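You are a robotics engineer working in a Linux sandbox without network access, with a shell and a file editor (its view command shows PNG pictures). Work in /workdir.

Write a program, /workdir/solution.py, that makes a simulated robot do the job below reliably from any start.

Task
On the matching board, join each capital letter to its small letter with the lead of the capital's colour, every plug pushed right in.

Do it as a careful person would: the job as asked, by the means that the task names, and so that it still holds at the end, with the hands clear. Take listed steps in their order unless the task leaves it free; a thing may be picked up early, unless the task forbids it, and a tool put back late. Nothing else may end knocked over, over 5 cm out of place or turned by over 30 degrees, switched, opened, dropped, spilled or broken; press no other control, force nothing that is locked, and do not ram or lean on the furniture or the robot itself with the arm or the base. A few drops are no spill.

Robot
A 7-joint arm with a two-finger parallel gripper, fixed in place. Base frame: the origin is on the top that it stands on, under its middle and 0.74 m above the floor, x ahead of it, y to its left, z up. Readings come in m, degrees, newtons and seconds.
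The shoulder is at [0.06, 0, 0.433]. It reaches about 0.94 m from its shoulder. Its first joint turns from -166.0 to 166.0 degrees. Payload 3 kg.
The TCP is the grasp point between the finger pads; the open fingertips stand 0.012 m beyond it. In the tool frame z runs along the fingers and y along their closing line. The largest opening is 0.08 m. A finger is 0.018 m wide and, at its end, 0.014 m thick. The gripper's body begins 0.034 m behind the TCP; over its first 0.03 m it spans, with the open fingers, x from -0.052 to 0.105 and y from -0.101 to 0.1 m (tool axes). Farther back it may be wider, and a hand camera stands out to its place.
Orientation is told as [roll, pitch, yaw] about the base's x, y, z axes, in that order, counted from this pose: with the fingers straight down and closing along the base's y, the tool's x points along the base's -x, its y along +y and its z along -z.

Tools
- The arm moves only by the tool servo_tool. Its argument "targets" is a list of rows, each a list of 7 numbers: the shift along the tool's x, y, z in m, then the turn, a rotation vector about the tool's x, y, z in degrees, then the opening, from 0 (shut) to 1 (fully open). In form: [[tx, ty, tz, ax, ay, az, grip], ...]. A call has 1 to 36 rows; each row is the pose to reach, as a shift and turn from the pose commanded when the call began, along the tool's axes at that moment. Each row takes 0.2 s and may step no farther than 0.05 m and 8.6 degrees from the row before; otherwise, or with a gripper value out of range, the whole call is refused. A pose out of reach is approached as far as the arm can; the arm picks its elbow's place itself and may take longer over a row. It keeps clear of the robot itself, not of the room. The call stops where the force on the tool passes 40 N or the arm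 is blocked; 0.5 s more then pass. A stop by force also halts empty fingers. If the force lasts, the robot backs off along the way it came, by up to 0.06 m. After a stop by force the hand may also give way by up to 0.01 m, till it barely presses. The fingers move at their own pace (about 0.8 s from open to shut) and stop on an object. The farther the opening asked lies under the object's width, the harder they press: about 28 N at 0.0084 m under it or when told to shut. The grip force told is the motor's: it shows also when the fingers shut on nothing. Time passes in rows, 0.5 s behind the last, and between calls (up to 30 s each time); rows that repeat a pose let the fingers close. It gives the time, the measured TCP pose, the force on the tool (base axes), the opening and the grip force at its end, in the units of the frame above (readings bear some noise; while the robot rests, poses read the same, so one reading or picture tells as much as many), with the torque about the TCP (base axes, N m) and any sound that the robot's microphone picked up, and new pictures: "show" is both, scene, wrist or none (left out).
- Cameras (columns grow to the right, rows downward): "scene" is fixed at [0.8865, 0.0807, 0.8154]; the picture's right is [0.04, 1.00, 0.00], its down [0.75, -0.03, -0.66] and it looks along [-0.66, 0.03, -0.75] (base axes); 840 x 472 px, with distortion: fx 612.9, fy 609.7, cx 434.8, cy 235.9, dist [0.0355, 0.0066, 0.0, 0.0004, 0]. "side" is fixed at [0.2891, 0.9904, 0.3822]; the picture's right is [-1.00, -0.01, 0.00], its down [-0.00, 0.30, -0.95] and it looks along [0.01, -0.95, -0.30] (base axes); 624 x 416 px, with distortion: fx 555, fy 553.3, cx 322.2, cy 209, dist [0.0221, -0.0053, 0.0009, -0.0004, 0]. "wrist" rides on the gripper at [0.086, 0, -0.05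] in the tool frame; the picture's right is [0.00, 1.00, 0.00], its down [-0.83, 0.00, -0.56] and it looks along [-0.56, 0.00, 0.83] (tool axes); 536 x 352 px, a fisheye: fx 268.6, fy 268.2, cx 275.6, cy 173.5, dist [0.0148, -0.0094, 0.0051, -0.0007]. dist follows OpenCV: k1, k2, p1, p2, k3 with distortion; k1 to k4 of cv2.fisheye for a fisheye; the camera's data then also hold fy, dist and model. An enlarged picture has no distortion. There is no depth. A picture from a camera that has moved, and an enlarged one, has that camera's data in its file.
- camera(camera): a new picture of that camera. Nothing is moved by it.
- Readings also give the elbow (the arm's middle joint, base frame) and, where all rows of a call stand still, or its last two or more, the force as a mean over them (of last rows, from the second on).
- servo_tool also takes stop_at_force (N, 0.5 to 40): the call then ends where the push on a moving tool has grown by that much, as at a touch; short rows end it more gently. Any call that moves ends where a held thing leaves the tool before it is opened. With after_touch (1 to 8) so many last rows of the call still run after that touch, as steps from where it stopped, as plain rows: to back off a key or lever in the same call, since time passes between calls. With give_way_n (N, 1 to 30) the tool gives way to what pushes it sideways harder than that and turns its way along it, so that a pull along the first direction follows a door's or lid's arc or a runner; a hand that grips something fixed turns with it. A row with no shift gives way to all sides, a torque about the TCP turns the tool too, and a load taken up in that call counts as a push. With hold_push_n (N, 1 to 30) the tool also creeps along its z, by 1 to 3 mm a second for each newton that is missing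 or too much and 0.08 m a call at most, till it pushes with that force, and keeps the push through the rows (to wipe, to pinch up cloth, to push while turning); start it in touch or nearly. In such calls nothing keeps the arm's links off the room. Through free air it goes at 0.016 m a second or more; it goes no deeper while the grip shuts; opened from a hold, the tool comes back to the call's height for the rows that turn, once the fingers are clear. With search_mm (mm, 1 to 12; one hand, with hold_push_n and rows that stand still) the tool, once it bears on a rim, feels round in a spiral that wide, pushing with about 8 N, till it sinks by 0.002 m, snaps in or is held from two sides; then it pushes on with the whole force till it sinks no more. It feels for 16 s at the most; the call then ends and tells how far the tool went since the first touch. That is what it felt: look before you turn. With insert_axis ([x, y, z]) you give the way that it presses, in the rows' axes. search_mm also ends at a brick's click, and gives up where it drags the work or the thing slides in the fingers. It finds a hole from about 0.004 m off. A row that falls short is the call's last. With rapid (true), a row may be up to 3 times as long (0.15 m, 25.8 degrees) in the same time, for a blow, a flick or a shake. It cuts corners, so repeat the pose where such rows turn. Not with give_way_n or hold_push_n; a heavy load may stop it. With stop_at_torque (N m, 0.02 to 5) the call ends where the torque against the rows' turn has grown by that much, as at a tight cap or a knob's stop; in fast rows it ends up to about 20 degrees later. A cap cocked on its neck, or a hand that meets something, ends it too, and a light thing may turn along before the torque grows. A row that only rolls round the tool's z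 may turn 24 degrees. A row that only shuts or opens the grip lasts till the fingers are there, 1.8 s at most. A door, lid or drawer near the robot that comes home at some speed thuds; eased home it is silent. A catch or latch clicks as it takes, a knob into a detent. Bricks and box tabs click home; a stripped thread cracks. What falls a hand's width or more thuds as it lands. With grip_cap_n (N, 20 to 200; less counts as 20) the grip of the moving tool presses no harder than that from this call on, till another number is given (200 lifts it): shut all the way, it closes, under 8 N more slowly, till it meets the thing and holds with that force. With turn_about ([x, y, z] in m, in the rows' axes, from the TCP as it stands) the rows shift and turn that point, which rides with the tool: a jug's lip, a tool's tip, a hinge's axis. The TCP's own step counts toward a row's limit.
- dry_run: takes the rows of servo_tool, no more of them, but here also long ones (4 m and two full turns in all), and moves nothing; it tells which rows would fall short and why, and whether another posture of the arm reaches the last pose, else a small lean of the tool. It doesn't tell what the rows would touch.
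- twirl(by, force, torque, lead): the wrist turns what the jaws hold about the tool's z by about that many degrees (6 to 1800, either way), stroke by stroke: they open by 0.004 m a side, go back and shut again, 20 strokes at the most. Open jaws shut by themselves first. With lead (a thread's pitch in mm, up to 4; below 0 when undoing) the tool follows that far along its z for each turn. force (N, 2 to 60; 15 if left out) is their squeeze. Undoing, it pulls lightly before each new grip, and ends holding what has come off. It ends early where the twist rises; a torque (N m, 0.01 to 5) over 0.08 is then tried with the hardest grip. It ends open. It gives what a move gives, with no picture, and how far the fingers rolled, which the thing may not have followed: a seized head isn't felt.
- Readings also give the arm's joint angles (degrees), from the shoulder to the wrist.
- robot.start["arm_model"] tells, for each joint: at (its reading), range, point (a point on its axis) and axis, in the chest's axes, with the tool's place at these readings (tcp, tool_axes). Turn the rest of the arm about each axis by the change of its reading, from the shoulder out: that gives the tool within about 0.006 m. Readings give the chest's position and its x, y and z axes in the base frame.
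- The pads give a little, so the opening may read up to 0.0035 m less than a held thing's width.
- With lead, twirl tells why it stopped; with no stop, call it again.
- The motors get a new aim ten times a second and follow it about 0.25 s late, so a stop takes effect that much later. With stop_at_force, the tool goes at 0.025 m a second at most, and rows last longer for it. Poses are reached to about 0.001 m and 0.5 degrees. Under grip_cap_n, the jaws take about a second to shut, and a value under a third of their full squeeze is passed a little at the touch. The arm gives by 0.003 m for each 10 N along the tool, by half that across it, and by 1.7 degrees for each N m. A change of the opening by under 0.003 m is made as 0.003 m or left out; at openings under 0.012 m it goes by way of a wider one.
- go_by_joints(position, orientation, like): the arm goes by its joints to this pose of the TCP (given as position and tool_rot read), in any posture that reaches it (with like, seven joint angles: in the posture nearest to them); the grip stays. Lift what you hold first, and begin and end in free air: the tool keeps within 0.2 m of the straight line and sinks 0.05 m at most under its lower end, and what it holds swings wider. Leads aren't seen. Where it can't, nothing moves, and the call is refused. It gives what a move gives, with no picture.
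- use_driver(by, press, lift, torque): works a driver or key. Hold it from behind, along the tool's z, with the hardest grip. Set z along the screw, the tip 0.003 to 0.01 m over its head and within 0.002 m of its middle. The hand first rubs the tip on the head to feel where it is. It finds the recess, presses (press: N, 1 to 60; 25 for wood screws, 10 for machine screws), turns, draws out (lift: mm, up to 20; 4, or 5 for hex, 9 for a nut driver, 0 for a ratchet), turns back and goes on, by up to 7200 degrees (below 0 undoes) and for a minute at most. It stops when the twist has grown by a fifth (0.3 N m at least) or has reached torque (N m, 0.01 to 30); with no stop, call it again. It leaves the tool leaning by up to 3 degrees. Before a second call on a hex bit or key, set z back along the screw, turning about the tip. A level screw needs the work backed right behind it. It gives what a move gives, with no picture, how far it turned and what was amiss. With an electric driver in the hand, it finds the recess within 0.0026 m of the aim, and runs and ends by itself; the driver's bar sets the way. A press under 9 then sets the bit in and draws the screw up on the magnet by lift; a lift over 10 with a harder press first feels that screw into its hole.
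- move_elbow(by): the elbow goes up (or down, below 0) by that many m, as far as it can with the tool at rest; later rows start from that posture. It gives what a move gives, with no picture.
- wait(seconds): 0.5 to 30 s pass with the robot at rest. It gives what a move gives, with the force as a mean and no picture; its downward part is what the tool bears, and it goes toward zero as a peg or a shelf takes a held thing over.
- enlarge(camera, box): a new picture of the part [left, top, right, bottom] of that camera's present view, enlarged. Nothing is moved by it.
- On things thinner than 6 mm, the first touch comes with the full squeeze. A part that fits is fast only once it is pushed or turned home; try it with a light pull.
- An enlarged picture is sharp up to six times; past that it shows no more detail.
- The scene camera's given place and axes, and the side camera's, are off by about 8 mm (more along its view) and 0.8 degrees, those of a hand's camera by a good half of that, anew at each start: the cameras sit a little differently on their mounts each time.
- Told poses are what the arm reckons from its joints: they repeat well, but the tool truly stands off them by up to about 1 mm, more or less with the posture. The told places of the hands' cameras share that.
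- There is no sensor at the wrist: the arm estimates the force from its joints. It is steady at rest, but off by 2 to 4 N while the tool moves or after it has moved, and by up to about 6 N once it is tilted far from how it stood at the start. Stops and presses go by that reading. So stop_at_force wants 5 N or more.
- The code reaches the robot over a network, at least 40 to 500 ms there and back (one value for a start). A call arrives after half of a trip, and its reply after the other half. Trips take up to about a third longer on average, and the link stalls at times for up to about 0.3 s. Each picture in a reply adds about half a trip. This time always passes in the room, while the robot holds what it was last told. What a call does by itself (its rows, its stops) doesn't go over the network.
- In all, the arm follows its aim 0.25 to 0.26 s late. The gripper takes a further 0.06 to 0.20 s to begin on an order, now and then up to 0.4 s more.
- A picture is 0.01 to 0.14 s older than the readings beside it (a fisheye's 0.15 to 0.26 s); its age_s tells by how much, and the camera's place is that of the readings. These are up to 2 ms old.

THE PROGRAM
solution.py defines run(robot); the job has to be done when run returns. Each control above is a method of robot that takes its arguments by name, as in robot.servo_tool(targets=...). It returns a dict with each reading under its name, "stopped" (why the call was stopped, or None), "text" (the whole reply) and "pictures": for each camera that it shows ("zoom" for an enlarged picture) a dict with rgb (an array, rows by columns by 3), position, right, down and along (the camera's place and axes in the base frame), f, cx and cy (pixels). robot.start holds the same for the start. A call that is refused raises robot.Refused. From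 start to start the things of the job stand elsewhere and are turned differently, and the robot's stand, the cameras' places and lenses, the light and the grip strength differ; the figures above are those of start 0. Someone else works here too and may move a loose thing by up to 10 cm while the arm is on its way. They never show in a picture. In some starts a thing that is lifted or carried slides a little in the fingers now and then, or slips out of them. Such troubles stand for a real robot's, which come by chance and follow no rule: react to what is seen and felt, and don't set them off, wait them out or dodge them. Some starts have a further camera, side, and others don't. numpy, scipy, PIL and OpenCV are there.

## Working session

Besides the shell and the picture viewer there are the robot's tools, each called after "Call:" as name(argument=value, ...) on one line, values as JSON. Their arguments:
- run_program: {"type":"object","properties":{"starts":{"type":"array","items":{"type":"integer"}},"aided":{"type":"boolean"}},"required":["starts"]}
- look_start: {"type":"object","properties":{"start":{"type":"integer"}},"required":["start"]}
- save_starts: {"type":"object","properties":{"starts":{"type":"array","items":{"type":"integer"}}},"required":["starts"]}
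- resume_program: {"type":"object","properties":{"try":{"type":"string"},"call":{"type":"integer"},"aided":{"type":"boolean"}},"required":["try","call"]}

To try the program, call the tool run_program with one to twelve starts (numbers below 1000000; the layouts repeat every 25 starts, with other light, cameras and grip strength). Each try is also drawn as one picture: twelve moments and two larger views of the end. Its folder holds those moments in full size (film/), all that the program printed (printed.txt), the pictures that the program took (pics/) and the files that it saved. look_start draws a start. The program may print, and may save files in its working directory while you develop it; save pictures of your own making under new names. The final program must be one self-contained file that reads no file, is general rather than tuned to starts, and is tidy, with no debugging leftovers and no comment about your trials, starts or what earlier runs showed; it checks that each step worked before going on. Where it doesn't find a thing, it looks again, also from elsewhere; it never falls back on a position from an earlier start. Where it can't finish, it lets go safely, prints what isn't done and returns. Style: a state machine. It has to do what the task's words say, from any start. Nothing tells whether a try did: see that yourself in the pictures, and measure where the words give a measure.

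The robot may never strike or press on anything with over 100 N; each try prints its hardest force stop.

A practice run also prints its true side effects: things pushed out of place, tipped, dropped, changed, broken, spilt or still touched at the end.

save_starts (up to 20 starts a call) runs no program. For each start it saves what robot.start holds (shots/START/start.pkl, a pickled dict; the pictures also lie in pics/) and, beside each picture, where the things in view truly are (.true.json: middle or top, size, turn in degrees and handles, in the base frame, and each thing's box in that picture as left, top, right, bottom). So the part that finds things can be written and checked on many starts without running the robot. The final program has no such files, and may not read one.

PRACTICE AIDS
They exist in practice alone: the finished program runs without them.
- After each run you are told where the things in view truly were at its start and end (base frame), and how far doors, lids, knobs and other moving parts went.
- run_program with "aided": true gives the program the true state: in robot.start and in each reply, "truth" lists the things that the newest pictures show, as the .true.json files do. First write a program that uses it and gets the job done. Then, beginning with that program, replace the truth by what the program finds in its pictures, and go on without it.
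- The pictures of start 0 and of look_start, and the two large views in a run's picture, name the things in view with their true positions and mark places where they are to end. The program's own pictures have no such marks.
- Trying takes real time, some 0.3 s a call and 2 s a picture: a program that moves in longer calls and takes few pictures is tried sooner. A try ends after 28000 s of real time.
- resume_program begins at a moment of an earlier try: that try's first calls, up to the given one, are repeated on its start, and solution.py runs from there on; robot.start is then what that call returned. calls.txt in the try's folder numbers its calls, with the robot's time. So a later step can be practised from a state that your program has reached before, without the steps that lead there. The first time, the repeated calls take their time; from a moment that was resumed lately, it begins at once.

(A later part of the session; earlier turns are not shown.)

```bash
cd /workdir/dev; cat parts/10_head.py parts/80_job.py
```

```text
"""Join each capital on the matching board to its small letter with the lead of its colour.

A plug that lies on the table is gripped with the hand leaning along it, so that a quarter
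turn of the hand stands it upright.  All measuring is done with the hand camera, which is
first calibrated on the board's sockets.  The capitals are plugged first, since the hand
passes low over the small letters' row on its way to them.  See class Job for the states.
"""
from collections import Counter
from dataclasses import dataclass, field, replace
from itertools import product

import cv2
import numpy as np
from scipy import ndimage
from scipy.optimize import least_squares, linear_sum_assignment
from scipy.spatial.transform import Rotation, Slerp

UP = np.array([0.0, 0.0, 1.0])

# The robot.
TOOL_DOWN = np.diag([-1.0, 1.0, -1.0])
SHOULDER = np.array([0.06, 0.0, 0.433])
WRIST = 0.207               # behind the TCP
LINK_RADIUS = 0.05
WIDEST = 0.08
STAND_MIDDLE, STAND_HALF = np.array([-0.025, 0.044, 0.0]), np.array([0.175, 0.174, 0.10])
POLE = np.array([-0.16, 0.17, 0.0])
WALL = -0.2                 # there may be one anywhere behind the stand
TRAVEL_HEIGHT = 0.26

# The board, in its own axes: u along the rows, v toward the capitals, origin on its face.
LETTERS = 'ABCD'
BOARD_MIDDLE = np.array([0.0, 0.002])
BOARD_HALF = np.array([0.14, 0.085])
BOARD_HEIGHT = 0.04
BOARD_GYRATION = 0.11       # the radius that its friction on the table acts at
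COLUMNS = np.array([-1.5, -0.5, 0.5, 1.5]) * 0.066
ROW_V = 0.024
SOCKETS = np.array([[u, v, 0.0] for v in (ROW_V, -ROW_V) for u in COLUMNS])
DISC_RADIUS = 0.008
TILE_V = 0.041
TILE_HALF = np.array([0.031, 0.037])

# A plug, measured back from its shoulder (where the pin leaves the barrel).
PIN = 0.014
BARREL = 0.028
RELIEF = 0.010
PLUG_RADIUS = 0.006
FACE_RADIUS = 0.0053        # the barrel's ends are chamfered
PIN_RADIUS = 0.00175
CORD_RADIUS = 0.002
TETHER = 0.245              # from a socket to its lead's free plug, lying with the cord drawn out
TAUT = 0.29                 # from the top of a seated plug to the hand, with the cord nearly straight

# The grasp that can take a plug to its socket.
PICK_LEAN = 50.0            # the most that the hand can lean with its fingers on the table
GRIP_ANGLE = 54.0           # the best angle between the fingers and a line across the plug
CAPITAL_ANGLE, SMALL_ANGLE = 44.5, 36.0     # the least that leaves the hand room at either row of sockets
PIVOT = 4.5                 # a socket can turn a plug in the fingers by this much
DIRECT = 3.0                # a grasp that costs less takes the plug straight to its socket
GRIP_BACK = 0.0235
CORNER = np.array([0.009, 0.0, 0.012])      # of the fingers, lowest while they hold a plug upright
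HOME, LOOSE = 0.001, 0.002  # a plug that is home seems to stand out by less than the one, a loose one by more than the other

HANG_HEIGHT = 0.52          # of the TCP, for a lead to hang clear of the board
HOVER = 0.07                # of the pin over its socket, for the first look
PROBES = np.array([[0, 0], [2, 0], [-2, 0], [0.5, 1.3], [0.5, -1.3], [-3.5, 0], [3.5, 0]]) / 1000
                            # where the hole is felt for: toward the hand, and across
MOST_TRIES = 10             # at one plug


# ----------------------------------------------------------------------------- geometry

def unit(v):
    return np.asarray(v, float) / np.maximum(np.linalg.norm(v, axis=-1, keepdims=True), 1e-12)


def heading(degrees, dip=0.0):
    """The unit vector with this compass angle that points down by dip degrees."""
    a, d = np.radians(degrees), np.radians(dip)
    return np.array([np.cos(a) * np.cos(d), np.sin(a) * np.cos(d), -np.sin(d)])


def azimuth(v):
    return np.degrees(np.arctan2(v[1], v[0]))


def wrap(degrees):
    return (degrees + 180.0) % 360.0 - 180.0


def turned(rotvec):
    return Rotation.from_rotvec(rotvec).as_matrix()


def level(p, z=0.0):
    return np.array([p[0], p[1], z])


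def square(middle, half):
    return middle + half * np.array([[-1, -1, 0], [-1, 1, 0], [1, -1, 0], [1, 1, 0]])


def box_gap(points, middle, half):
    """How far points lie outside an upright box (below 0 inside)."""
    over = np.abs(points - middle) - half
    return np.linalg.norm(np.maximum(over, 0), axis=-1) + np.minimum(over.max(-1), 0)


def segment_gap(points, start, end):
    """How far points lie from a straight piece."""
    way = end - start
    part = np.clip((points - start) @ way / max(way @ way, 1e-12), 0.0, 1.0)
    return np.linalg.norm(points - start - part[..., None] * way, axis=-1)


def stand_gap(points):
    """How far points lie from the robot's base plate, the column and the pole on it, and the wall behind it."""
    return np.min([box_gap(points, STAND_MIDDLE, STAND_HALF) - 0.004, segment_gap(points, level(SHOULDER), SHOULDER) - 0.085,
                   segment_gap(points, POLE, POLE + UP) - 0.035, points[..., 0] - WALL], axis=0)


@dataclass
class Frame:
    place: np.ndarray
    axes: np.ndarray

    def at(self, local):
        return self.place + np.asarray(local) @ self.axes.T

    def local(self, points):
        return (np.asarray(points) - self.place) @ self.axes

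    def shifted(self, way):
        return replace(self, place=self.place + way)

    def near(self, other, distance, degrees):
        angle = np.degrees(Rotation.from_matrix(self.axes.T @ other.axes).magnitude())
        return np.linalg.norm(self.place - other.place) < distance and angle < degrees

    def nudged(self, change):
        return replace(self, place=self.place + change[:3], axes=turned(change[3:6]) @ self.axes)


EYE = Frame(np.array([0.086, 0.0, -0.05]), Rotation.from_euler('zy', [90.0, -34.22], degrees=True).as_matrix())


# ----------------------------------------------------------------------------- the job

class Job:
    """The state machine.  Each state is a method that returns the next one, or None at the end.

    survey -> study -> overlook -> choose -> seek -> approach -> take -> lift -> carry -> align
    -> enter -> push -> release -> leave -> overlook ...  When no plug is left: inspect -> tidy -> finish.

    A plug that can't be taken the right way where it lies, or has slid in the fingers, is laid down
    elsewhere by relay.  A cord on the socket calls for sweep, a pin on the rim for withdraw, and a plug
    that stands out for press, rake or pull_out.  What comes to nothing ends in let_go and a new look.
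    """

    def __init__(self, robot):
        self.arm = Arm(robot)
        self.room = self.palette = self.clutter = None
        self.origin = None                      # where the board stood at first
        self.capitals, self.smalls = [], []     # the sockets of each lead
        self.home = set()                       # the sockets whose plugs are right in
        self.overview, self.in_vain = [], 0
        self.lead = self.socket = None          # the plug in work
        self.nearby = None                      # what seek found
        self.grasp = self.held = None           # held is the plug in the tool's axes
        self.fit = False                        # whether it is held so that it can be plugged in
        self.slack = TAUT                       # how far it may be taken from its lead's other plug
        self.turn = 0.0                         # of the hand about the socket
        self.obstacle = None                    # a cord on the socket
        self.misses, self.presses, self.raked = 0, 0, False
        self.proud, self.pinched = 0.0, 0       # how far the plug stands out; where a cord lies under it
        self.snaps, self.pops = 0, 0            # heard before it was pushed in; heard and dealt with
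        self.tries, self.tried = Counter(), [[] for _ in SOCKETS]
        self.put_off = Counter()                # for each socket, how often its plug had to wait for others

    def run(self):
        state = self.survey
        while state is not None:
            state = state()

    @property
    def board(self):
        return self.room.board

    @property
    def anchor(self):
        return self.room.anchor(self.lead)

    def spent(self, what, limit):
        self.tries[what] += 1
        return self.tries[what] > limit

    # ---- looking

    def view(self, picture, lead=None):
        return picture, self.palette.mask(picture, self.lead if lead is None else lead)

    def tile(self, lead):
        return np.array([SOCKETS[self.capitals[lead]][0], TILE_V])

    def empty_sockets(self):
        return [k for k in range(len(SOCKETS)) if k not in self.room.seated]

    def track_board(self, picture):
        """Brings the board's pose up to date from a picture from above.  False if it doesn't show."""
        board = self.board if self.palette.tiles_fit(picture, self.board, self.capitals) else spot_board(picture)
        if board is None:
            return False
        board = self.palette.fit_tiles(picture, board, self.capitals)
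        board = self.board if board.near(self.board, 0.005, 2.5) else board
        for reach in (0.012, 0.004):
            sightings = sight_sockets(picture, board, self.empty_sockets(), reach)
            if sightings:
                board = fit_board(sightings, board, reach)
        if not self.palette.tiles_fit(picture, board, self.capitals):
            return False
        self.room.board = board
        return True

    def spots(self, picture):
        """Where one picture seems to show loose plugs of the lead in work."""
        return [plug for plug in spot_plugs(*self.view(picture), self.lead, self.board, self.tile(self.lead))
                if not self.room.stands(plug, picture.place)]

    def look_closely(self, target, way, aimed=False):
        """The plugs and cords round a place, seen from either side of the plug that lies there; or None."""
        pictures = []
        for side in (-0.055, 0.055):
            if not self.arm.look_down(level(target) + side * np.cross(UP, way), 0.28, np.clip(bearing(target), -70.0, 70.0)):
                return None
            pictures.append(self.arm.look(square(level(target), 0.14)))
            spots = [] if aimed or side > 0 else self.spots(pictures[0])
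            if spots and not any(np.linalg.norm(plug.middle - target) < 0.06 and abs(plug.axis @ way) > 0.8 for plug in spots):
                return self.look_closely(spots[0].at(BARREL), spots[0].axis, aimed=True)
        nearby = Clutter(pictures, self.palette, self.board, Grid(target - 0.18, target + 0.18, 0.001), np.arange(0.008, 0.035, 0.005))
        for lead in range(len(self.capitals)):
            plugs = locate_plugs([self.view(picture, lead) for picture in pictures], lead, self.board, self.tile(lead))
            nearby.plugs += [plug for plug in plugs if not self.room.stands(plug)]
        return nearby

    def measure_held(self):
        """Measures how the plug sits in the fingers.  False if no plug is seen there."""
        guess = self.held.carried_by(self.arm.pose)
        side = self.arm.pose.axes[:, 1]
        picture = self.arm.look([guess.at(back) + side * off for back in (-0.007, 0.039) for off in (-0.01, 0.01)])
        plug = find_held(self.held.carried_by(self.arm.pose), self.arm.pose, self.view(picture))
        if plug is not None:
            self.held = plug.seen_from(self.arm.pose)
        return plug is not None

    # ---- states

    def survey(self):
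        """Finds the table and, roughly, the board."""
        if self.spent('survey', 6):
            return self.finish
        middle = np.array([0.35, (0.0, 0.2, -0.2)[(self.tries['survey'] - 1) % 3], 0.0])
        self.arm.opening = WIDEST
        self.arm.look_down(middle, 0.55, bearing(middle))
        picture = self.arm.look(square(middle, 0.75))
        board = spot_board(picture)
        if board is None:
            return self.survey
        self.room = Room(board, table_outline(picture))
        return self.study

    def study(self):
        """Calibrates the hand camera on the sockets, better with each view, and reads the letters and their colours."""
        arm, board, pictures = self.arm, self.board, []

        def sightings(reach):
            return [seen for picture in pictures for seen in sight_sockets(picture, board, range(len(SOCKETS)), reach)]

        for turn, lean, distance in ((-20, 34, 0.27), (80, 20, 0.27), (160, -10, 0.27), (160, -30, 0.22)):
            if arm.travel(viewpoint(board.place, distance, bearing(board.place) + turn, lean)):
                pictures.append(arm.look(board.at(square(np.zeros(3), np.append(BOARD_HALF + 0.025, 0.0)))))
                if len(pictures) == 1:
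                    board = spot_board(pictures[0]) or board
                    if len(sightings(0.016)) < 3:
                        break
                    board = fit_board(sightings(0.016), board, 0.03)
                arm.mount, board = calibrate(sightings(0.016), board)
        seen = sightings(0.003)
        if len(pictures) < 3 or len(seen) < 6 * len(pictures):
            arm.mount = np.zeros(6)
            return self.survey
        arm.mount, self.room.board = calibrate(seen, board)
        self.capitals = read_row(pictures, self.board, [0, 1, 2, 3], LETTERS)
        self.smalls = read_row(pictures, self.board, [4, 5, 6, 7], LETTERS.lower())
        self.palette, self.origin = Palette(pictures, self.board, self.capitals), self.board
        return self.overlook

    def overlook(self):
        """Looks at the board and both sides of it from high up; after a look in vain, from elsewhere."""
        if self.in_vain > 12:
            return self.finish
        aside = (0.0, -0.2, 0.2)[self.in_vain % 3]
        middle = np.array([max(self.board.place[0], 0.3) + 0.03, self.board.place[1] * 0.8 + aside, 0.0])
        self.arm.opening = 0.014
        self.arm.look_down(middle, 0.52, bearing(middle) / 2)
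        self.overview = [self.arm.look(square(level(self.board.place) + [0.02, side * 0.19, 0.0], 0.35)) for side in (-1, 1)]
        if not any(map(self.track_board, self.overview)) and not self.track_board(self.arm.look(square(middle, 0.5))):
            self.in_vain += 1
            return self.overlook
        self.clutter = Clutter(self.overview, self.palette, self.board, Grid(*self.room.table, 0.0015))
        return self.choose

    def choose(self):
        """Takes the next plug in work: the capitals first, and a lead that lies on top before one that lies under it.

        Of the leads that are plugged at one end, the last one laid lies on top.
        """
        seated, tries = self.room.seated, {index: self.tries['seek', index] for index in range(len(SOCKETS))}
        capitals = [(self.capitals.index(index), index) for index in (3, 2, 0, 1) if index not in seated and tries[index] < MOST_TRIES]
        smalls = [(lead, self.smalls[lead]) for lead in reversed(seated.values())
                  if self.smalls[lead] not in seated and tries[self.smalls[lead]] < MOST_TRIES]
        if capitals:
            costs = [0.25 * rank + 0.5 * max(tries[index] - 1, 0) + trails(self.room, self.clutter, lead, index)[0][0]
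< truncated lines 324-621 >
...ug in the hand."""
        arm = self.arm
        if self.spent(('regain', self.socket), 4):
            return self.relay
        pose = self.aloft(replace(arm.pose, axes=hand_axes(yaw_of(arm.pose), 0.0)))
        if pose is None or not arm.follow([arm.pose.shifted(0.05 * UP), pose], step=0.025, rest=2):
            return self.relay
        return self.carry if self.track_board(arm.look(square(self.board.place, 0.26))) else self.relay

    def enter(self):
        """Lets the pin down into the hole; where it meets the rim instead, it is tried a little to one side."""
        arm = self.arm
        if not self.measure_held() or not self.find_room() or self.misses == len(PROBES):
            return self.relay
        aside = PROBES[self.misses] @ [self.toward_hand(), np.cross(UP, self.toward_hand())]
        arm.settle(self.over_socket(0.003).shifted(aside), 0.00025)
        if not arm.feel([self.over_socket(-0.0045).shifted(aside)], 5.0, 0.0008) and self.tip_height() < -0.0009:
            arm.feel([self.over_socket(-0.0055).shifted(aside)], 10.0, 0.0008)
        return self.push if self.tip_height() < -0.0023 else self.withdraw

    def withdraw(self):
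        self.misses += 1
        self.arm.follow([self.arm.pose.shifted((0.012 - self.tip_height()) * UP)], step=0.005, rest=2)
        return self.enter

    def bear_down(self, depth, force):
        """Pushes straight down until the force or the depth is reached, and eases off.  True if a plug snapped in."""
        arm, snaps = self.arm, self.arm.sounds['snap']
        goal = arm.pose.shifted(-depth * self.board.axes[:, 2])
        if arm.feel([goal], force, 0.002):
            arm.follow([arm.pose.shifted(arm.pose.place - goal.place)])
        return arm.sounds['snap'] > snaps

    def push(self):
        """Pushes the plug in, as far as the fingers' hold on its barrel allows; one that is aslant is first set straight."""
        arm, straight = self.arm, straightened(self.held, self.socket)
        if np.linalg.norm(self.held.tip - straight.tip) > 0.0005:
            arm.feel([arm.pose.shifted(arm.pose.axes @ (self.held.tip - straight.tip) - 0.002 * UP)], 14.0, 0.001)
            self.held = straight
        self.snaps = arm.sounds['snap']
        self.proud = 0.0 if self.bear_down(self.tip_height() + PIN + 0.007, 18.0) else 0.006
        self.presses, self.raked = 0, False
        return self.release if self.tip_height() < -0.0055 else self.withdraw

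    def over_rim(self, height):
        """The pose in which the fingers' lowest corners are this high over the barrel of a plug that is home."""
        axes = self.over_socket(0.0).axes
        return Frame(self.board.socket(self.socket) + (BARREL + height) * self.board.axes[:, 2] - axes @ CORNER, axes)

    def release(self):
        """Opens the fingers, raises them beside the cord and sees how far in the plug is."""
        arm, index = self.arm, self.socket
        arm.grip(0.024)
        arm.follow([self.over_rim(0.008)], step=0.004, rest=2)
        picture = self.look_at_socket(index)
        seen = standing_height(self.board, index, self.view(picture))
        self.proud = self.proud if seen is None else max(seen, 0.0)
        snapped = arm.sounds['snap'] > self.snaps
        if self.proud <= HOME and (snapped or self.presses):
            self.home.add(index)
        elif self.presses < 4:
            masks = [self.palette.mask(picture, lead) for lead, capital in enumerate(self.capitals) if capital != index]
            self.pinched = cord_at_foot(self.board, index, picture, masks)
            stuck = self.proud > HOME and (self.presses or self.pinched)
            return self.rake if stuck and not self.raked else self.press
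        elif (not snapped or self.proud > LOOSE) and not self.spent(('pull', index), 3):
            return self.pull_out
        self.room.seated[index] = self.lead
        return self.leave

    def rake(self):
        """Draws the fingers' corners past the foot of a plug that stands out, to get a cord out from under it."""
        arm, up, back = self.arm, self.board.axes[:, 2], -self.toward_hand()
        ends = (-0.016, 0.009) if (self.pinched >= 0) != (self.presses == 2) else (0.009, -0.016)
        self.raked = True
        for pitch in np.radians([0.0, 6.0, 12.0, 18.0, 24.0]):
            axes = self.over_socket(0.0).axes @ turned([0.0, pitch, 0.0])
            start, end = [Frame(self.board.socket(self.socket) + way * back + 0.0005 * up - axes @ CORNER, axes) for way in ends]
            if self.room.clearance(np.concatenate([start.at(BODY), end.at(BODY)])) > 0.002:
                arm.opening = 0.018
                if arm.feel([start.shifted(0.03 * up), start.shifted(0.005 * up)]):
                    arm.feel([start], 5.0, 0.002)
                    arm.feel([end.shifted((arm.pose.place - start.place) @ up * up)], 12.0, 0.003)
                arm.feel([arm.pose.shifted(0.03 * up)], 15.0)
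                break
        return self.release

    def look_at_socket(self, index):
        return self.arm.look(self.board.socket(index) + lattice((-0.015, 0.015), (-0.015, 0.015), (-0.004, 0.05)))

    def press(self):
        """Shuts the fingers on the cord's sleeve, so that they bear on the barrel's rim, and presses the plug home."""
        self.presses, self.raked = self.presses + 1, False
        self.arm.settle(self.over_rim(self.proud + 0.002), 0.0006)
        self.arm.grip(0.0)
        if self.arm.gap < 0.002:
            self.arm.grip(0.024)
            return self.leave
        snapped = self.bear_down(self.proud + 0.016, 35.0)
        self.proud = 0.0 if snapped else (self.arm.pose.place - self.over_rim(0.0015).place)[2]
        return self.release

    def pull_out(self):
        """Takes a plug that won't go home by its barrel, and draws it out for a new start."""
        arm, self.held, self.misses = self.arm, gripped(self.lead), 0
        arm.settle(self.over_socket(self.proud - PIN), 0.0006)
        arm.grip(0.0)
        low, pops = arm.pose, arm.sounds['pop']
        drawn = arm.feel([self.over_socket(0.012)], 30.0, 0.002)
        self.pops += arm.sounds['pop'] - pops
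        stuck = arm.sounds['snap'] > self.snaps and arm.sounds['pop'] == pops      # then the board has come up with it
        if stuck or not (drawn and self.holds_barrel() and self.measure_held()):
            arm.feel([low], 15.0, 0.002)
            return self.release
        self.obstacle = np.zeros(3), -self.toward_hand()
        return self.sweep

    def leave(self):
        """Draws the open fingers back from the plug."""
        arm, self.held = self.arm, None
        arm.feel([arm.pose.shifted(-0.03 * arm.pose.axes[:, 2])], 15.0)
        arm.follow([arm.pose.shifted(-0.06 * arm.pose.axes[:, 2])], step=0.02, rest=0)
        return self.overlook

    def berths(self, ahead):
        """Good places (cost, middle, way) for the plug, which lies this far ahead of the fingers; best first.

        Where it has been tried before is a poor place.
        """
        known = self.room, self.clutter, self.lead, self.socket, self.grasp.plug.middle
        reach = np.sqrt(max(self.slack ** 2 - (BOARD_HEIGHT + BARREL + RELIEF) ** 2, 0.01)) - 0.015 + ahead
        return sorted(((cost + sum(2.0 * max(1 - np.linalg.norm(middle - pose.place) / 0.15, 0) for pose in self.tried[self.socket]), middle, way)
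                       for cost, middle, way in (free_berths(*known) if self.anchor is None else tethered_berths(*known, reach))),
                      key=lambda berth: berth[0])

    def relay(self):
        """Lays the lead down where there is room to take its plug the right way."""
        arm, held, anchor = self.arm, self.held, self.anchor
        if not self.holding():
            return self.let_go
        hand = np.concatenate([BODY, finger_points(0.03)])
        lean = np.clip(grip_angle(held) * np.sign(held.axis[0]), -30.0, PICK_LEAN)
        steps = [(0.05, 0.16)] if anchor is not None else [(0.29, 0.3), (0.14, 0.14)]
        ahead = 0.05 if self.grasp.by_cord else 0.005
        up, best = [top for top in [self.aloft(arm.pose)] if top and top.place[2] > arm.pose.place[2] + 0.05], (np.inf, None, None)
        for cost, middle, way in self.berths(ahead)[:200]:
            if cost > best[0]:
                break
            yaw = azimuth(way) + (180.0 if held.axis[0] > 0 else 0.0)
            pose = pinch(middle - ahead * way, yaw, lean, 0.0)
            high = [lifted(Frame(level(pose.place - back * way, height), hand_axes(yaw, min(lean, 20.0)))) for back, height in steps]
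            down = [self.aloft(high[0]), *high, pose.shifted(0.05 * UP - 0.03 * way), pose.shifted(0.02 * UP), pose]
            if all(down) and min(self.room.clearance(low.at(hand)) for low in down[-3:]) > 0.005:
                path, ease = arm.route(up, down, self.aloft, self.runs_free)
                if path is not None and cost + 3.0 * (1.0 - ease) ** 2 < best[0]:
                    best = cost + 3.0 * (1.0 - ease) ** 2, path, down
        _, path, down = best
        if path is not None and arm.take(path, 0.025) and self.holding() and arm.follow(down[1:-2], 0.025):
            if arm.feel(down[-2:-1], 12.0):
                arm.feel(down[-1:], 6.0, 0.003)
            return self.let_go
        return self.relay if self.unwind() else self.set_down

    def set_down(self):
        """Takes what the hand still holds back to where it lay, or else straight down, till it touches something."""
        arm, down = self.arm, self.grasp.approach
        if self.holding() and arm.pose.place[2] > 0.06:
            path, _ = arm.route([], [lifted(down[0], 0.2), *down])
            if path is not None and arm.take(path, 0.025):
                arm.feel(down, 8.0)
        for _ in range(3):
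            if self.holding() and arm.pose.place[2] > 0.03:
                arm.feel([replace(arm.pose, place=level(arm.pose.place, 0.02))], 6.0)
        return self.let_go

    def let_go(self):
        self.arm.grip(max(self.arm.gap + 0.012, 0.02))
        self.held = None
        return self.back_off

    def back_off(self):
        """Takes the empty hand out of the way: first back along the fingers, lest they hook a cord, then up."""
        arm = self.arm
        drawn = arm.pose.shifted(-0.025 * arm.pose.axes[:, 2])
        free = arm.pose.axes[2, 2] < 0.0 and min(self.room.clearance(pose.at(BODY)) for pose in (drawn, clear_of(drawn))) > 0.003
        arm.feel([drawn, clear_of(drawn)] if free else [clear_of(arm.pose)], 20.0)
        return self.overlook

    def inspect(self):
        """Looks at the plugs from the front.  One that is gone is sought again; if one was heard to come loose,
        those that seem to stand out are pressed again."""
        seated = self.room.seated
        heights, empty = {index: [] for index in seated}, Counter()
        self.arm.opening = WIDEST
        for turn in (-25.0, 25.0):
            doubted = [index for index in seated if min(heights[index], default=1.0) > LOOSE]
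            if doubted and self.arm.travel(viewpoint(self.board.place, 0.3, azimuth(self.board.axes[:, 1]) + turn, -16.0)):
                for index in doubted:
                    view = self.view(self.look_at_socket(index), seated[index])
                    height = standing_height(self.board, index, view)
                    heights[index] += [] if height is None else [height]
                    empty[index] += is_empty(self.board, index, view)
        for index in sorted(seated, key=lambda k: -empty[k]):
            loosened = self.arm.sounds['pop'] > self.pops
            gone = empty[index] > (0 if loosened else 1)
            if (gone or loosened and min(heights[index], default=1.0) > LOOSE) and not self.spent(('inspect', index), 2):
                self.home.discard(index)
                self.lead, self.socket = seated.pop(index), index
                self.pops += gone and loosened
                return self.overlook if gone else self.revisit
        return self.tidy

    def revisit(self):
        """Brings the open fingers back to a plug that may stand out."""
        self.presses, self.raked, self.proud = 0, False, 0.006
        if self.reach_seated():
            return self.release
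        self.room.seated[self.socket] = self.lead
        return self.leave

    def reach_seated(self):
        """Brings the open fingers to either side of the cord of the plug in the socket in work.  False if they don't get there."""
        arm, self.held = self.arm, gripped(self.lead)
        arm.opening = 0.024
        for _, self.turn in insertion_turns(self.room, self.held, self.socket)[:1]:
            self.grasp = Grasp(self.over_socket(-PIN), arm.opening, 0.0, self.held, False, TAUT)
            pose = self.over_rim(0.012)
            return arm.travel(pose.shifted(-0.12 * pose.axes[:, 2])) and arm.feel([pose], 12.0)
        return False

    def tidy(self):
        """Where a lead's loop rests on the robot's base plate, draws the board a little away from that by a plug."""
        arm, board, seated = self.arm, self.board, self.room.seated
        loops = np.concatenate([loop_behind(board, sockets, [self.view(picture, lead) for picture in self.overview])
                                for lead, sockets in enumerate(zip(self.capitals, self.smalls))])
        if len(self.home) < len(SOCKETS) or plate_gap(loops) > 0.01 or self.spent('tidy', 3):
            return self.finish
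        if not board.near(self.origin, 0.05, 30.0):
            self.origin = board
        handles = self.smalls if self.tries['tidy'] == 1 else [self.socket]
        pull = best_pull(board, self.origin, handles, loops)
        if pull is None:
            return self.finish
        self.socket, way = pull
        self.lead = seated.pop(self.socket)
        if self.reach_seated():
            arm.settle(self.over_socket(-PIN), 0.0006)
            arm.grip(0.0)
            before = arm.pose
            if self.holds_barrel():
                arm.feel([before.shifted(part * way + 0.001 * UP) for part in (0.1, 1.0)], 30.0, 0.003)
            self.room.board = dragged(board, self.socket, level(arm.pose.place - before.place))
            arm.grip(0.024)
            arm.follow([arm.pose.shifted(0.012 * UP)], step=0.004)
        seated[self.socket] = self.lead
        return self.leave

    def finish(self):
        """Takes the hand clear and tells what isn't done."""
        self.arm.opening = WIDEST
        self.arm.follow([lifted(self.arm.pose, TRAVEL_HEIGHT + 0.1)])
        if not self.capitals:
            print('Not done: the matching board was not found.')
        for lead, sockets in enumerate(zip(self.capitals, self.smalls)):
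            for letter, index in zip((LETTERS[lead], LETTERS[lead].lower()), sockets):
                if index not in self.home:
                    print(f'Not done: no plug is pushed home at {letter}.')


def run(robot):
    Job(robot).run()
```

```bash
cd /workdir/dev; sed -n 172,480p parts/80_job.py
```

```text
        seated, tries = self.room.seated, {index: self.tries['seek', index] for index in range(len(SOCKETS))}
        capitals = [(self.capitals.index(index), index) for index in (3, 2, 0, 1) if index not in seated and tries[index] < MOST_TRIES]
        smalls = [(lead, self.smalls[lead]) for lead in reversed(seated.values())
                  if self.smalls[lead] not in seated and tries[self.smalls[lead]] < MOST_TRIES]
        if capitals:
            costs = [0.25 * rank + 0.5 * max(tries[index] - 1, 0) + trails(self.room, self.clutter, lead, index)[0][0]
                     + 3.0 * any(self.clutter.lies_under(lead, other) for other, _ in capitals if other != lead)
                     for rank, (lead, index) in enumerate(capitals)]
        else:
            costs = [rank + 1.1 * max(tries[index] - 3, 0) for rank, (_, index) in enumerate(smalls)]
        if not costs:
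            return self.tidy if self.tries['tidy'] else self.inspect
        waited = [self.put_off[index] for _, index in capitals or smalls]
        self.lead, self.socket = (capitals or smalls)[np.lexsort([costs, waited])[0]]
        return self.seek

    def seek(self):
        """Finds a loose plug of the lead, and if that lies badly the other one too; failing that, the lead's cord."""
        self.tries['seek', self.socket] += 1
        self.arm.opening = WIDEST
        spots = [(plug.middle, plug.axis) for picture in self.overview for plug in self.spots(picture)]
        visited, found, best = [], 0, (np.inf, None)
        for rank, (place, way) in enumerate(spots + self.clutter.cords(self.lead)[::6]):
            if best[0] < DIRECT or len(visited) == 3 or found > (self.anchor is None and rank < len(spots)):
                break
            if all(np.linalg.norm(place - other) > 0.08 for other in visited):
                visited.append(place)
                nearby = self.look_closely(place - 0.02 * way, way)
                if nearby is not None and (nearby.plugs_of(self.lead) or not spots or self.in_vain):
                    found += len(nearby.plugs_of(self.lead))
                    best = min((self.best_grasp(nearby)[0], nearby), best, key=lambda entry: entry[0])
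        self.nearby = best[1]
        self.in_vain = self.in_vain + 1 if self.nearby is None else 0
        return self.overlook if self.nearby is None else self.approach

    def best_grasp(self, nearby):
        """The best grasp in reach, with its cost before it and the way there after it."""
        arm, best = self.arm, (np.inf, None, None)
        for grasp in grasps(self.room, nearby, self.lead, self.socket, self.tried[self.socket])[:60]:
            if grasp.cost > best[0]:
                break
            path, ease = arm.route([lifted(arm.pose, 0.22)], [lifted(grasp.approach[0], 0.22), *grasp.approach])
            if path is not None and grasp.cost + 2.0 * (1.0 - ease) ** 2 < best[0]:
                best = grasp.cost + 2.0 * (1.0 - ease) ** 2, grasp, path
        return best

    def approach(self):
        """Brings the open fingers over the lead."""
        arm = self.arm
        _, grasp, path = self.best_grasp(self.nearby)
        if grasp is None or (grasp.covered or grasp.by_cord) and not self.put_off[self.socket]:
            self.put_off[self.socket] += 1
            return self.overlook
        self.tried[self.socket].append(grasp.pose)
        arrived = arm.take(path) and arm.follow(grasp.approach[:1], step=0.02, rest=2)
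        self.grasp = self.confirm(grasp) if arrived else None
        if self.grasp is None:
            return self.back_off
        arm.grip(grasp.opening)
        return self.take if arm.feel(self.grasp.approach[1:2]) else self.back_off

    def confirm(self, grasp):
        """The grasp corrected by a last look from just above it, or None if the lead is no longer there."""
        arm, plug, hover = self.arm, grasp.plug, self.arm.pose
        area = square(plug.middle, 0.035)
        views = [self.view(arm.look(area))]
        if grasp.by_cord:
            return grasp if views[0][0].sample(plug.middle + lattice(*[(-0.002, 0, 0.002)] * 2, 0)[None], views[0][1]).max() > 0.5 else None
        side = hover.axes[:, 1] * np.sign(hover.axes[:, 1] @ heading(bearing(hover.place)))
        aside = hover.shifted(0.035 * side)
        if self.room.clearance(aside.at(np.concatenate([BODY, finger_points(WIDEST)]))) > 0.005:
            arm.follow([aside], step=0.02, rest=2)
            views.append(self.view(arm.look(area)))
        seen, met = fit_plug(plug, views, doubt=lambda p: [(p.middle[2] - plug.middle[2]) / 0.002, (p.dip - plug.dip) / 4])
        if met < 0.5 or np.linalg.norm(seen.middle - plug.middle) > 0.006:
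            return None
        spin = turned(np.radians(azimuth(seen.axis) - azimuth(plug.axis)) * UP)
        place = level(seen.middle) + spin @ (grasp.pose.place - level(plug.middle))
        grasp = replace(grasp, pose=Frame(place, spin @ grasp.pose.axes), plug=seen)
        arm.follow(grasp.approach[:1], step=0.02, rest=0)
        return grasp

    def take(self):
        """Lowers the fingers round the lead, shuts them and lifts it a little."""
        arm, grasp = self.arm, self.grasp
        if not self.descend(grasp.pose):
            return self.back_off
        arm.grip(0.0)
        if not (self.holding() and arm.gap < 0.0085 if grasp.by_cord else self.holds_barrel()):
            return self.let_go
        self.held = grasp.plug.seen_from(arm.pose)
        self.held.middle[1], self.held.axis = 0.0, unit(self.held.axis * [1, 0, 1])
        low = arm.pose
        arm.feel([low.shifted(0.025 * UP)], 15.0)
        if self.entangled():
            arm.feel([low.shifted(0.002 * UP)], 6.0)
            self.put_off[self.socket] += 1
            return self.let_go
        self.fit = (not grasp.by_cord and self.held.axis[0] > 0 and self.measure_held()
                    and grip_angle(self.held) > least_angle(self.socket) - PIVOT / 2
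                    and np.linalg.norm(self.held.at(GRIP_BACK) - gripped(self.lead).at(GRIP_BACK)) < 0.006)
        return self.lift

    def descend(self, pose):
        """Lowers the fingers to a pose at the table.  False if something thicker than a cord is in the way."""
        arm = self.arm
        if not arm.feel([pose.shifted(0.005 * UP)]) and arm.pose.place[2] > pose.place[2] + 0.006:
            return False
        arm.settle(pose.shifted(0.005 * UP), 0.0007)
        if not arm.feel([pose.shifted(-0.0025 * UP)], 5.0, 0.0012):
            arm.follow([arm.pose.shifted(0.0004 * UP)])
        return arm.pose.place[2] < pose.place[2] + 0.0052

    def entangled(self):
        """Whether another lead's cord is between the fingers too: it shows there, and still does after a step aside."""
        arm, others = self.arm, [lead for lead in range(len(self.capitals)) if lead != self.lead]
        slot = lattice(0.0, np.linspace(-0.4, 0.4, 7) * arm.gap, np.arange(-0.03, 0.0101, 0.001))
        for last in (False, True):
            picture = arm.look(arm.pose.at(slot))
            points = arm.pose.at(slot)
            off_board = self.board.gap(picture.on_level(picture.project(points), BOARD_HEIGHT)) > 0.0
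            others = [lead for lead in others if np.mean((picture.sample(points[None], self.palette.mask(picture, lead)) > 0.5) & off_board) > 0.06]
            if last or not others:
                return bool(others)
            aside = arm.pose.axes[:, 1] * np.sign(arm.pose.axes[:, 1] @ (arm.pose.place - self.board.place))
            arm.feel([arm.pose.shifted(0.012 * (aside + UP))], 10.0)

    def holding(self):
        return self.arm.gap > 0.0008

    def holds_barrel(self):
        return 0.009 < self.arm.gap < 0.0135

    def aloft(self, pose):
        """The pose at the height that the lead is carried at, or None if that is out of its reach.

        A loose lead hangs free.  A plugged one is kept nearly straight, or it would loop over the back of the hand.
        """
        anchor = self.anchor
        if anchor is None:
            return lifted(pose, HANG_HEIGHT)
        for _ in range(2):
            out = np.linalg.norm(level(pose.place - anchor))
            height = anchor[2] + np.sqrt(max(self.slack ** 2 - out ** 2, 0.07 ** 2))
            pose = lifted(replace(pose, place=level(pose.place, height)))
        return pose if np.linalg.norm(level(pose.place - anchor)) < self.slack + 0.01 else None

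    def runs_free(self, pose):
        """1 where a plugged lead's cord runs freely from the hand to its socket; less where it winds round the fingers."""
        if self.anchor is None:
            return 1.0
        way = unit(pose.local(self.anchor))
        return np.clip((0.95 - np.sign(self.held.axis[0]) * way[0] + 0.3 * way[2]) / 0.4, 0.05, 1.0)

    def way_up(self):
        """The best way to raise the lead, in two legs.  It rises over the rest of it, to peel that off and not drag it."""
        arm, pose, anchor = self.arm, self.arm.pose, self.anchor
        if anchor is not None:
            over = anchor + unit(level(pose.place - anchor)) * min(np.linalg.norm(level(pose.place - anchor)), 0.64 * self.slack)
            first, heights = level(pose.place, 0.15), ()
        else:
            over = self.clutter.held_down_at(self.lead, self.board, self.grasp.plug)
            first, heights = pose.place + min(0.3, 0.04 / np.linalg.norm(over - pose.place)) * level(over - pose.place) + 0.05 * UP, (0.15, 0.33)
        hand = np.concatenate([BODY, finger_points(2 * PLUG_RADIUS)])
        turns = [pose.axes, *[pointed(pose.axes, heading(bearing(over) + 180.0, dip)) for dip in (90.0, 65.0, 45.0, 30.0)]]
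        best = np.inf, [Frame(first, pose.axes)], []
        for roll, axes in product((0.0, -70.0, 70.0), turns):
            axes = axes @ turned([0.0, 0.0, np.radians(roll)])
            rise = [*[lifted(Frame(level(over, height), axes)) for height in heights], self.aloft(Frame(over, axes))]
            if not all(rise):
                continue
            cost = abs(roll) / 200 + max(np.linalg.norm(level(step.place - over)) for step in rise[:2]) / (0.03 if anchor is None else 0.3)
            path, ease = arm.route([Frame(first, pose.axes)], rise, suits=self.runs_free) if cost < best[0] else (None, 0.0)
            if path is not None:
                hands = np.array([step.at(hand) for step in Path([pose, *path], 0.03, 15.0).at(np.arange(1.0, 16.0))])
                cost += 3.0 * (1.0 - ease) ** 2 + 6.0 * (min(self.room.clearance(hands), hands[..., 2].min()) < 0.003)
                best = min(best, (cost, path, rise[1:]), key=lambda way: way[0])
        return best[1:]

    def lift(self):
        """Raises the lead clear of the table; a plugged one no farther than it comes easily."""
        arm, anchor = self.arm, self.anchor
        self.slack = self.grasp.slack
        path, rise = self.way_up()
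        arm.raise_elbow()
        if anchor is None:
            if arm.take(path, 0.015) and rise:
                arm.follow(rise, 0.015)
        elif not arm.feel(path, 7.0):
            self.slack = min(max(np.linalg.norm(arm.pose.place - anchor) - 0.03, 0.17), self.slack)
        if not self.holding():
            return self.let_go
        return self.carry if self.fit else self.relay

    def way_to_socket(self, turn, trail):
        """The poses from high over the socket down to the first look at it; a loose end is laid along the trail."""
        hover, anchor = upright(self.held, self.board, self.socket, turn, HOVER), self.anchor
        if anchor is not None:
            outward = unit(level(hover.axes[:, 0]))
            return [self.aloft(replace(hover, place=(anchor + hover.place) / 2 + 0.06 * outward)),
                    hover.shifted(0.06 * outward + 0.04 * UP), hover.shifted(0.04 * outward), hover]
        poses = []
        for distance, height in ((0.3, HANG_HEIGHT), (0.29, 0.3), (0.18, 0.245), (0.08, 0.19)):
            place = level(hover.place + distance * trail, height)
            yaw = wrap(yaw_of(hover) - bearing(place) - 180.0)
            pose = Frame(place, turned(-np.radians(max(yaw - 10.0, 0.0)) * UP) @ hover.axes)
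            poses.append(lifted(pose.shifted(unit(level(pose.axes[:, 0])) * 0.07 * min(distance / 0.29, 1.0))))
        return [*poses, hover]

    def carry(self):
        """Brings the plug upright over its socket."""
        arm, best = self.arm, (np.inf, None, None, None)
        ways = trails(self.room, self.clutter, self.lead, self.socket)[:4] if self.anchor is None else [(0.0, None)]
        turns = insertion_turns(self.room, self.held, self.socket)
        for (detour, trail), (tightness, turn) in product(ways, turns):
            cost, down = detour + tightness, self.way_to_socket(turn, trail)
            if cost < best[0] and all(down):
                path, ease = arm.route([], [*down, upright(self.held, self.board, self.socket, turn, -PIN)], self.aloft, self.runs_free)
                if path is not None and cost + 2.0 * (1.0 - ease) ** 2 < best[0]:
                    best = cost + 2.0 * (1.0 - ease) ** 2, turn, path, down
        _, turn, path, down = best
        if path is None:
            return self.carry if turns and self.unwind() else self.relay
        arrived = arm.take(path, step=0.025) and self.holds_barrel() and arm.follow(down[1:], step=0.025, rest=2)
        self.turn, self.misses = turn, 0
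        return self.align if arrived and self.holds_barrel() else self.relay

    def unwind(self):
        """Takes a loose lead, hanging, to a plain posture of the arm.  False if that is of no use."""
        return self.anchor is None and self.holding() and not self.spent(('unwind', self.socket), 3) and self.arm.unwind(HANG_HEIGHT + 0.06)

    def over_socket(self, height):
        return upright(self.held, self.board, self.socket, self.turn, height)

    def tip_height(self):
        return self.board.local(self.arm.pose.at(self.held.tip))[2]

    def toward_hand(self):
        return self.board.axes @ heading(self.turn - 90.0)

    def align(self):
        """Measures socket and plug with the same camera, and sets the pin just over the hole.

        The plug comes in level from the front, so that its barrel pushes hanging cords aside, not down.
        """
        arm, index = self.arm, self.socket
        high = arm.look(self.board.at(SOCKETS[index] + lattice((-0.085, 0.085), (-0.015, 0.06), 0.0)))
        if not self.palette.tiles_fit(high, self.board, self.capitals):
            return self.regain_board
        sightings = sight_sockets(high, self.board, self.empty_sockets(), 0.006)
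        sightings = sightings or sight_sockets(high, self.board, self.empty_sockets(), 0.016)
        self.room.board = fit_board(sightings, self.board, 0.005)
        if arm.sounds['pop'] > self.pops and self.anchor is not None and not self.spent(('pop', self.socket), 1):
            return self.check_anchor
        if not self.measure_held() or not self.find_room():
            return self.relay
        front = self.over_socket(0.007).shifted(0.025 * self.toward_hand())
        view = self.over_socket(0.007 + 0.0016 * max(46.0 - grip_angle(straightened(self.held, index)), 0.0))
        if not arm.feel([front.shifted(0.045 * UP), front, self.over_socket(0.007), view]):
            return self.relay
        arm.follow([arm.pose])
        low = arm.look(square(self.board.socket(index), 0.025))
        self.room.board = fit_board(sightings + sight_sockets(low, self.board, [index], 0.004), self.board, 0.005)
        leads = [lead for lead, capital in enumerate(self.capitals) if capital != index]
        self.obstacle = cord_on_socket(self.board, index, [(picture, [self.palette.mask(picture, lead) for lead in leads])
                                                           for picture in (high, low)])
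        return self.enter if self.obstacle is None or self.spent(('sweep', index), 4) else self.sweep

    def check_anchor(self):
        """After the sound of a plug coming out: if it was this lead's, the plug in the hand goes there instead."""
        index = next(k for k, lead in self.room.seated.items() if lead == self.lead)
        if not is_empty(self.board, index, self.view(self.look_at_socket(index))):
            return self.align
        self.pops += 1
        self.home.discard(index)
        del self.room.seated[index]
        self.socket = self.capitals[self.lead]
        self.arm.follow([self.aloft(self.arm.pose)], step=0.015)
        return self.carry

    def sweep(self):
        """Pushes a cord off the socket with the pin, as far as there is room; every second time to the other side."""
        arm, (place, way) = self.arm, self.obstacle
        if self.tries['sweep', self.socket] % 2 == 0:
            way = -way
        hand = np.concatenate([BODY, finger_points(2 * PLUG_RADIUS)])
        start = self.over_socket(0.0006).shifted(place - 0.007 * way)
        ends = [start.shifted(length * way) for length in np.arange(0.015, 0.041, 0.005)]
        end = next((pose for pose in reversed(ends) if self.room.clearance(pose.at(hand)) > 0.002), ends[0])
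        if arm.feel([start.shifted(0.011 * UP), start.shifted(0.003 * UP)]):
            arm.settle(start, 0.0004)
            arm.feel([end], 8.0, 0.003)
        arm.feel([arm.pose.shifted(0.025 * UP)], 15.0)
        arm.follow([self.over_socket(HOVER)], step=0.015, rest=2)
        return self.align if self.holds_barrel() else self.relay

    def find_room(self):
        """Chooses the nearest turn about the socket that leaves the hand room, as it now holds the plug.  False if none does."""
        turns = [turn for _, turn in insertion_turns(self.room, self.held, self.socket) if abs(turn - self.turn) <= 15]
        self.turn = min(turns, key=lambda turn: abs(turn - self.turn), default=self.turn)
        return bool(turns)

    def regain_board(self):
        """Looks for the board from higher up, with the plug in the hand."""
        arm = self.arm
        if self.spent(('regain', self.socket), 4):
            return self.relay
        pose = self.aloft(replace(arm.pose, axes=hand_axes(yaw_of(arm.pose), 0.0)))
        if pose is None or not arm.follow([arm.pose.shifted(0.05 * UP), pose], step=0.025, rest=2):
```

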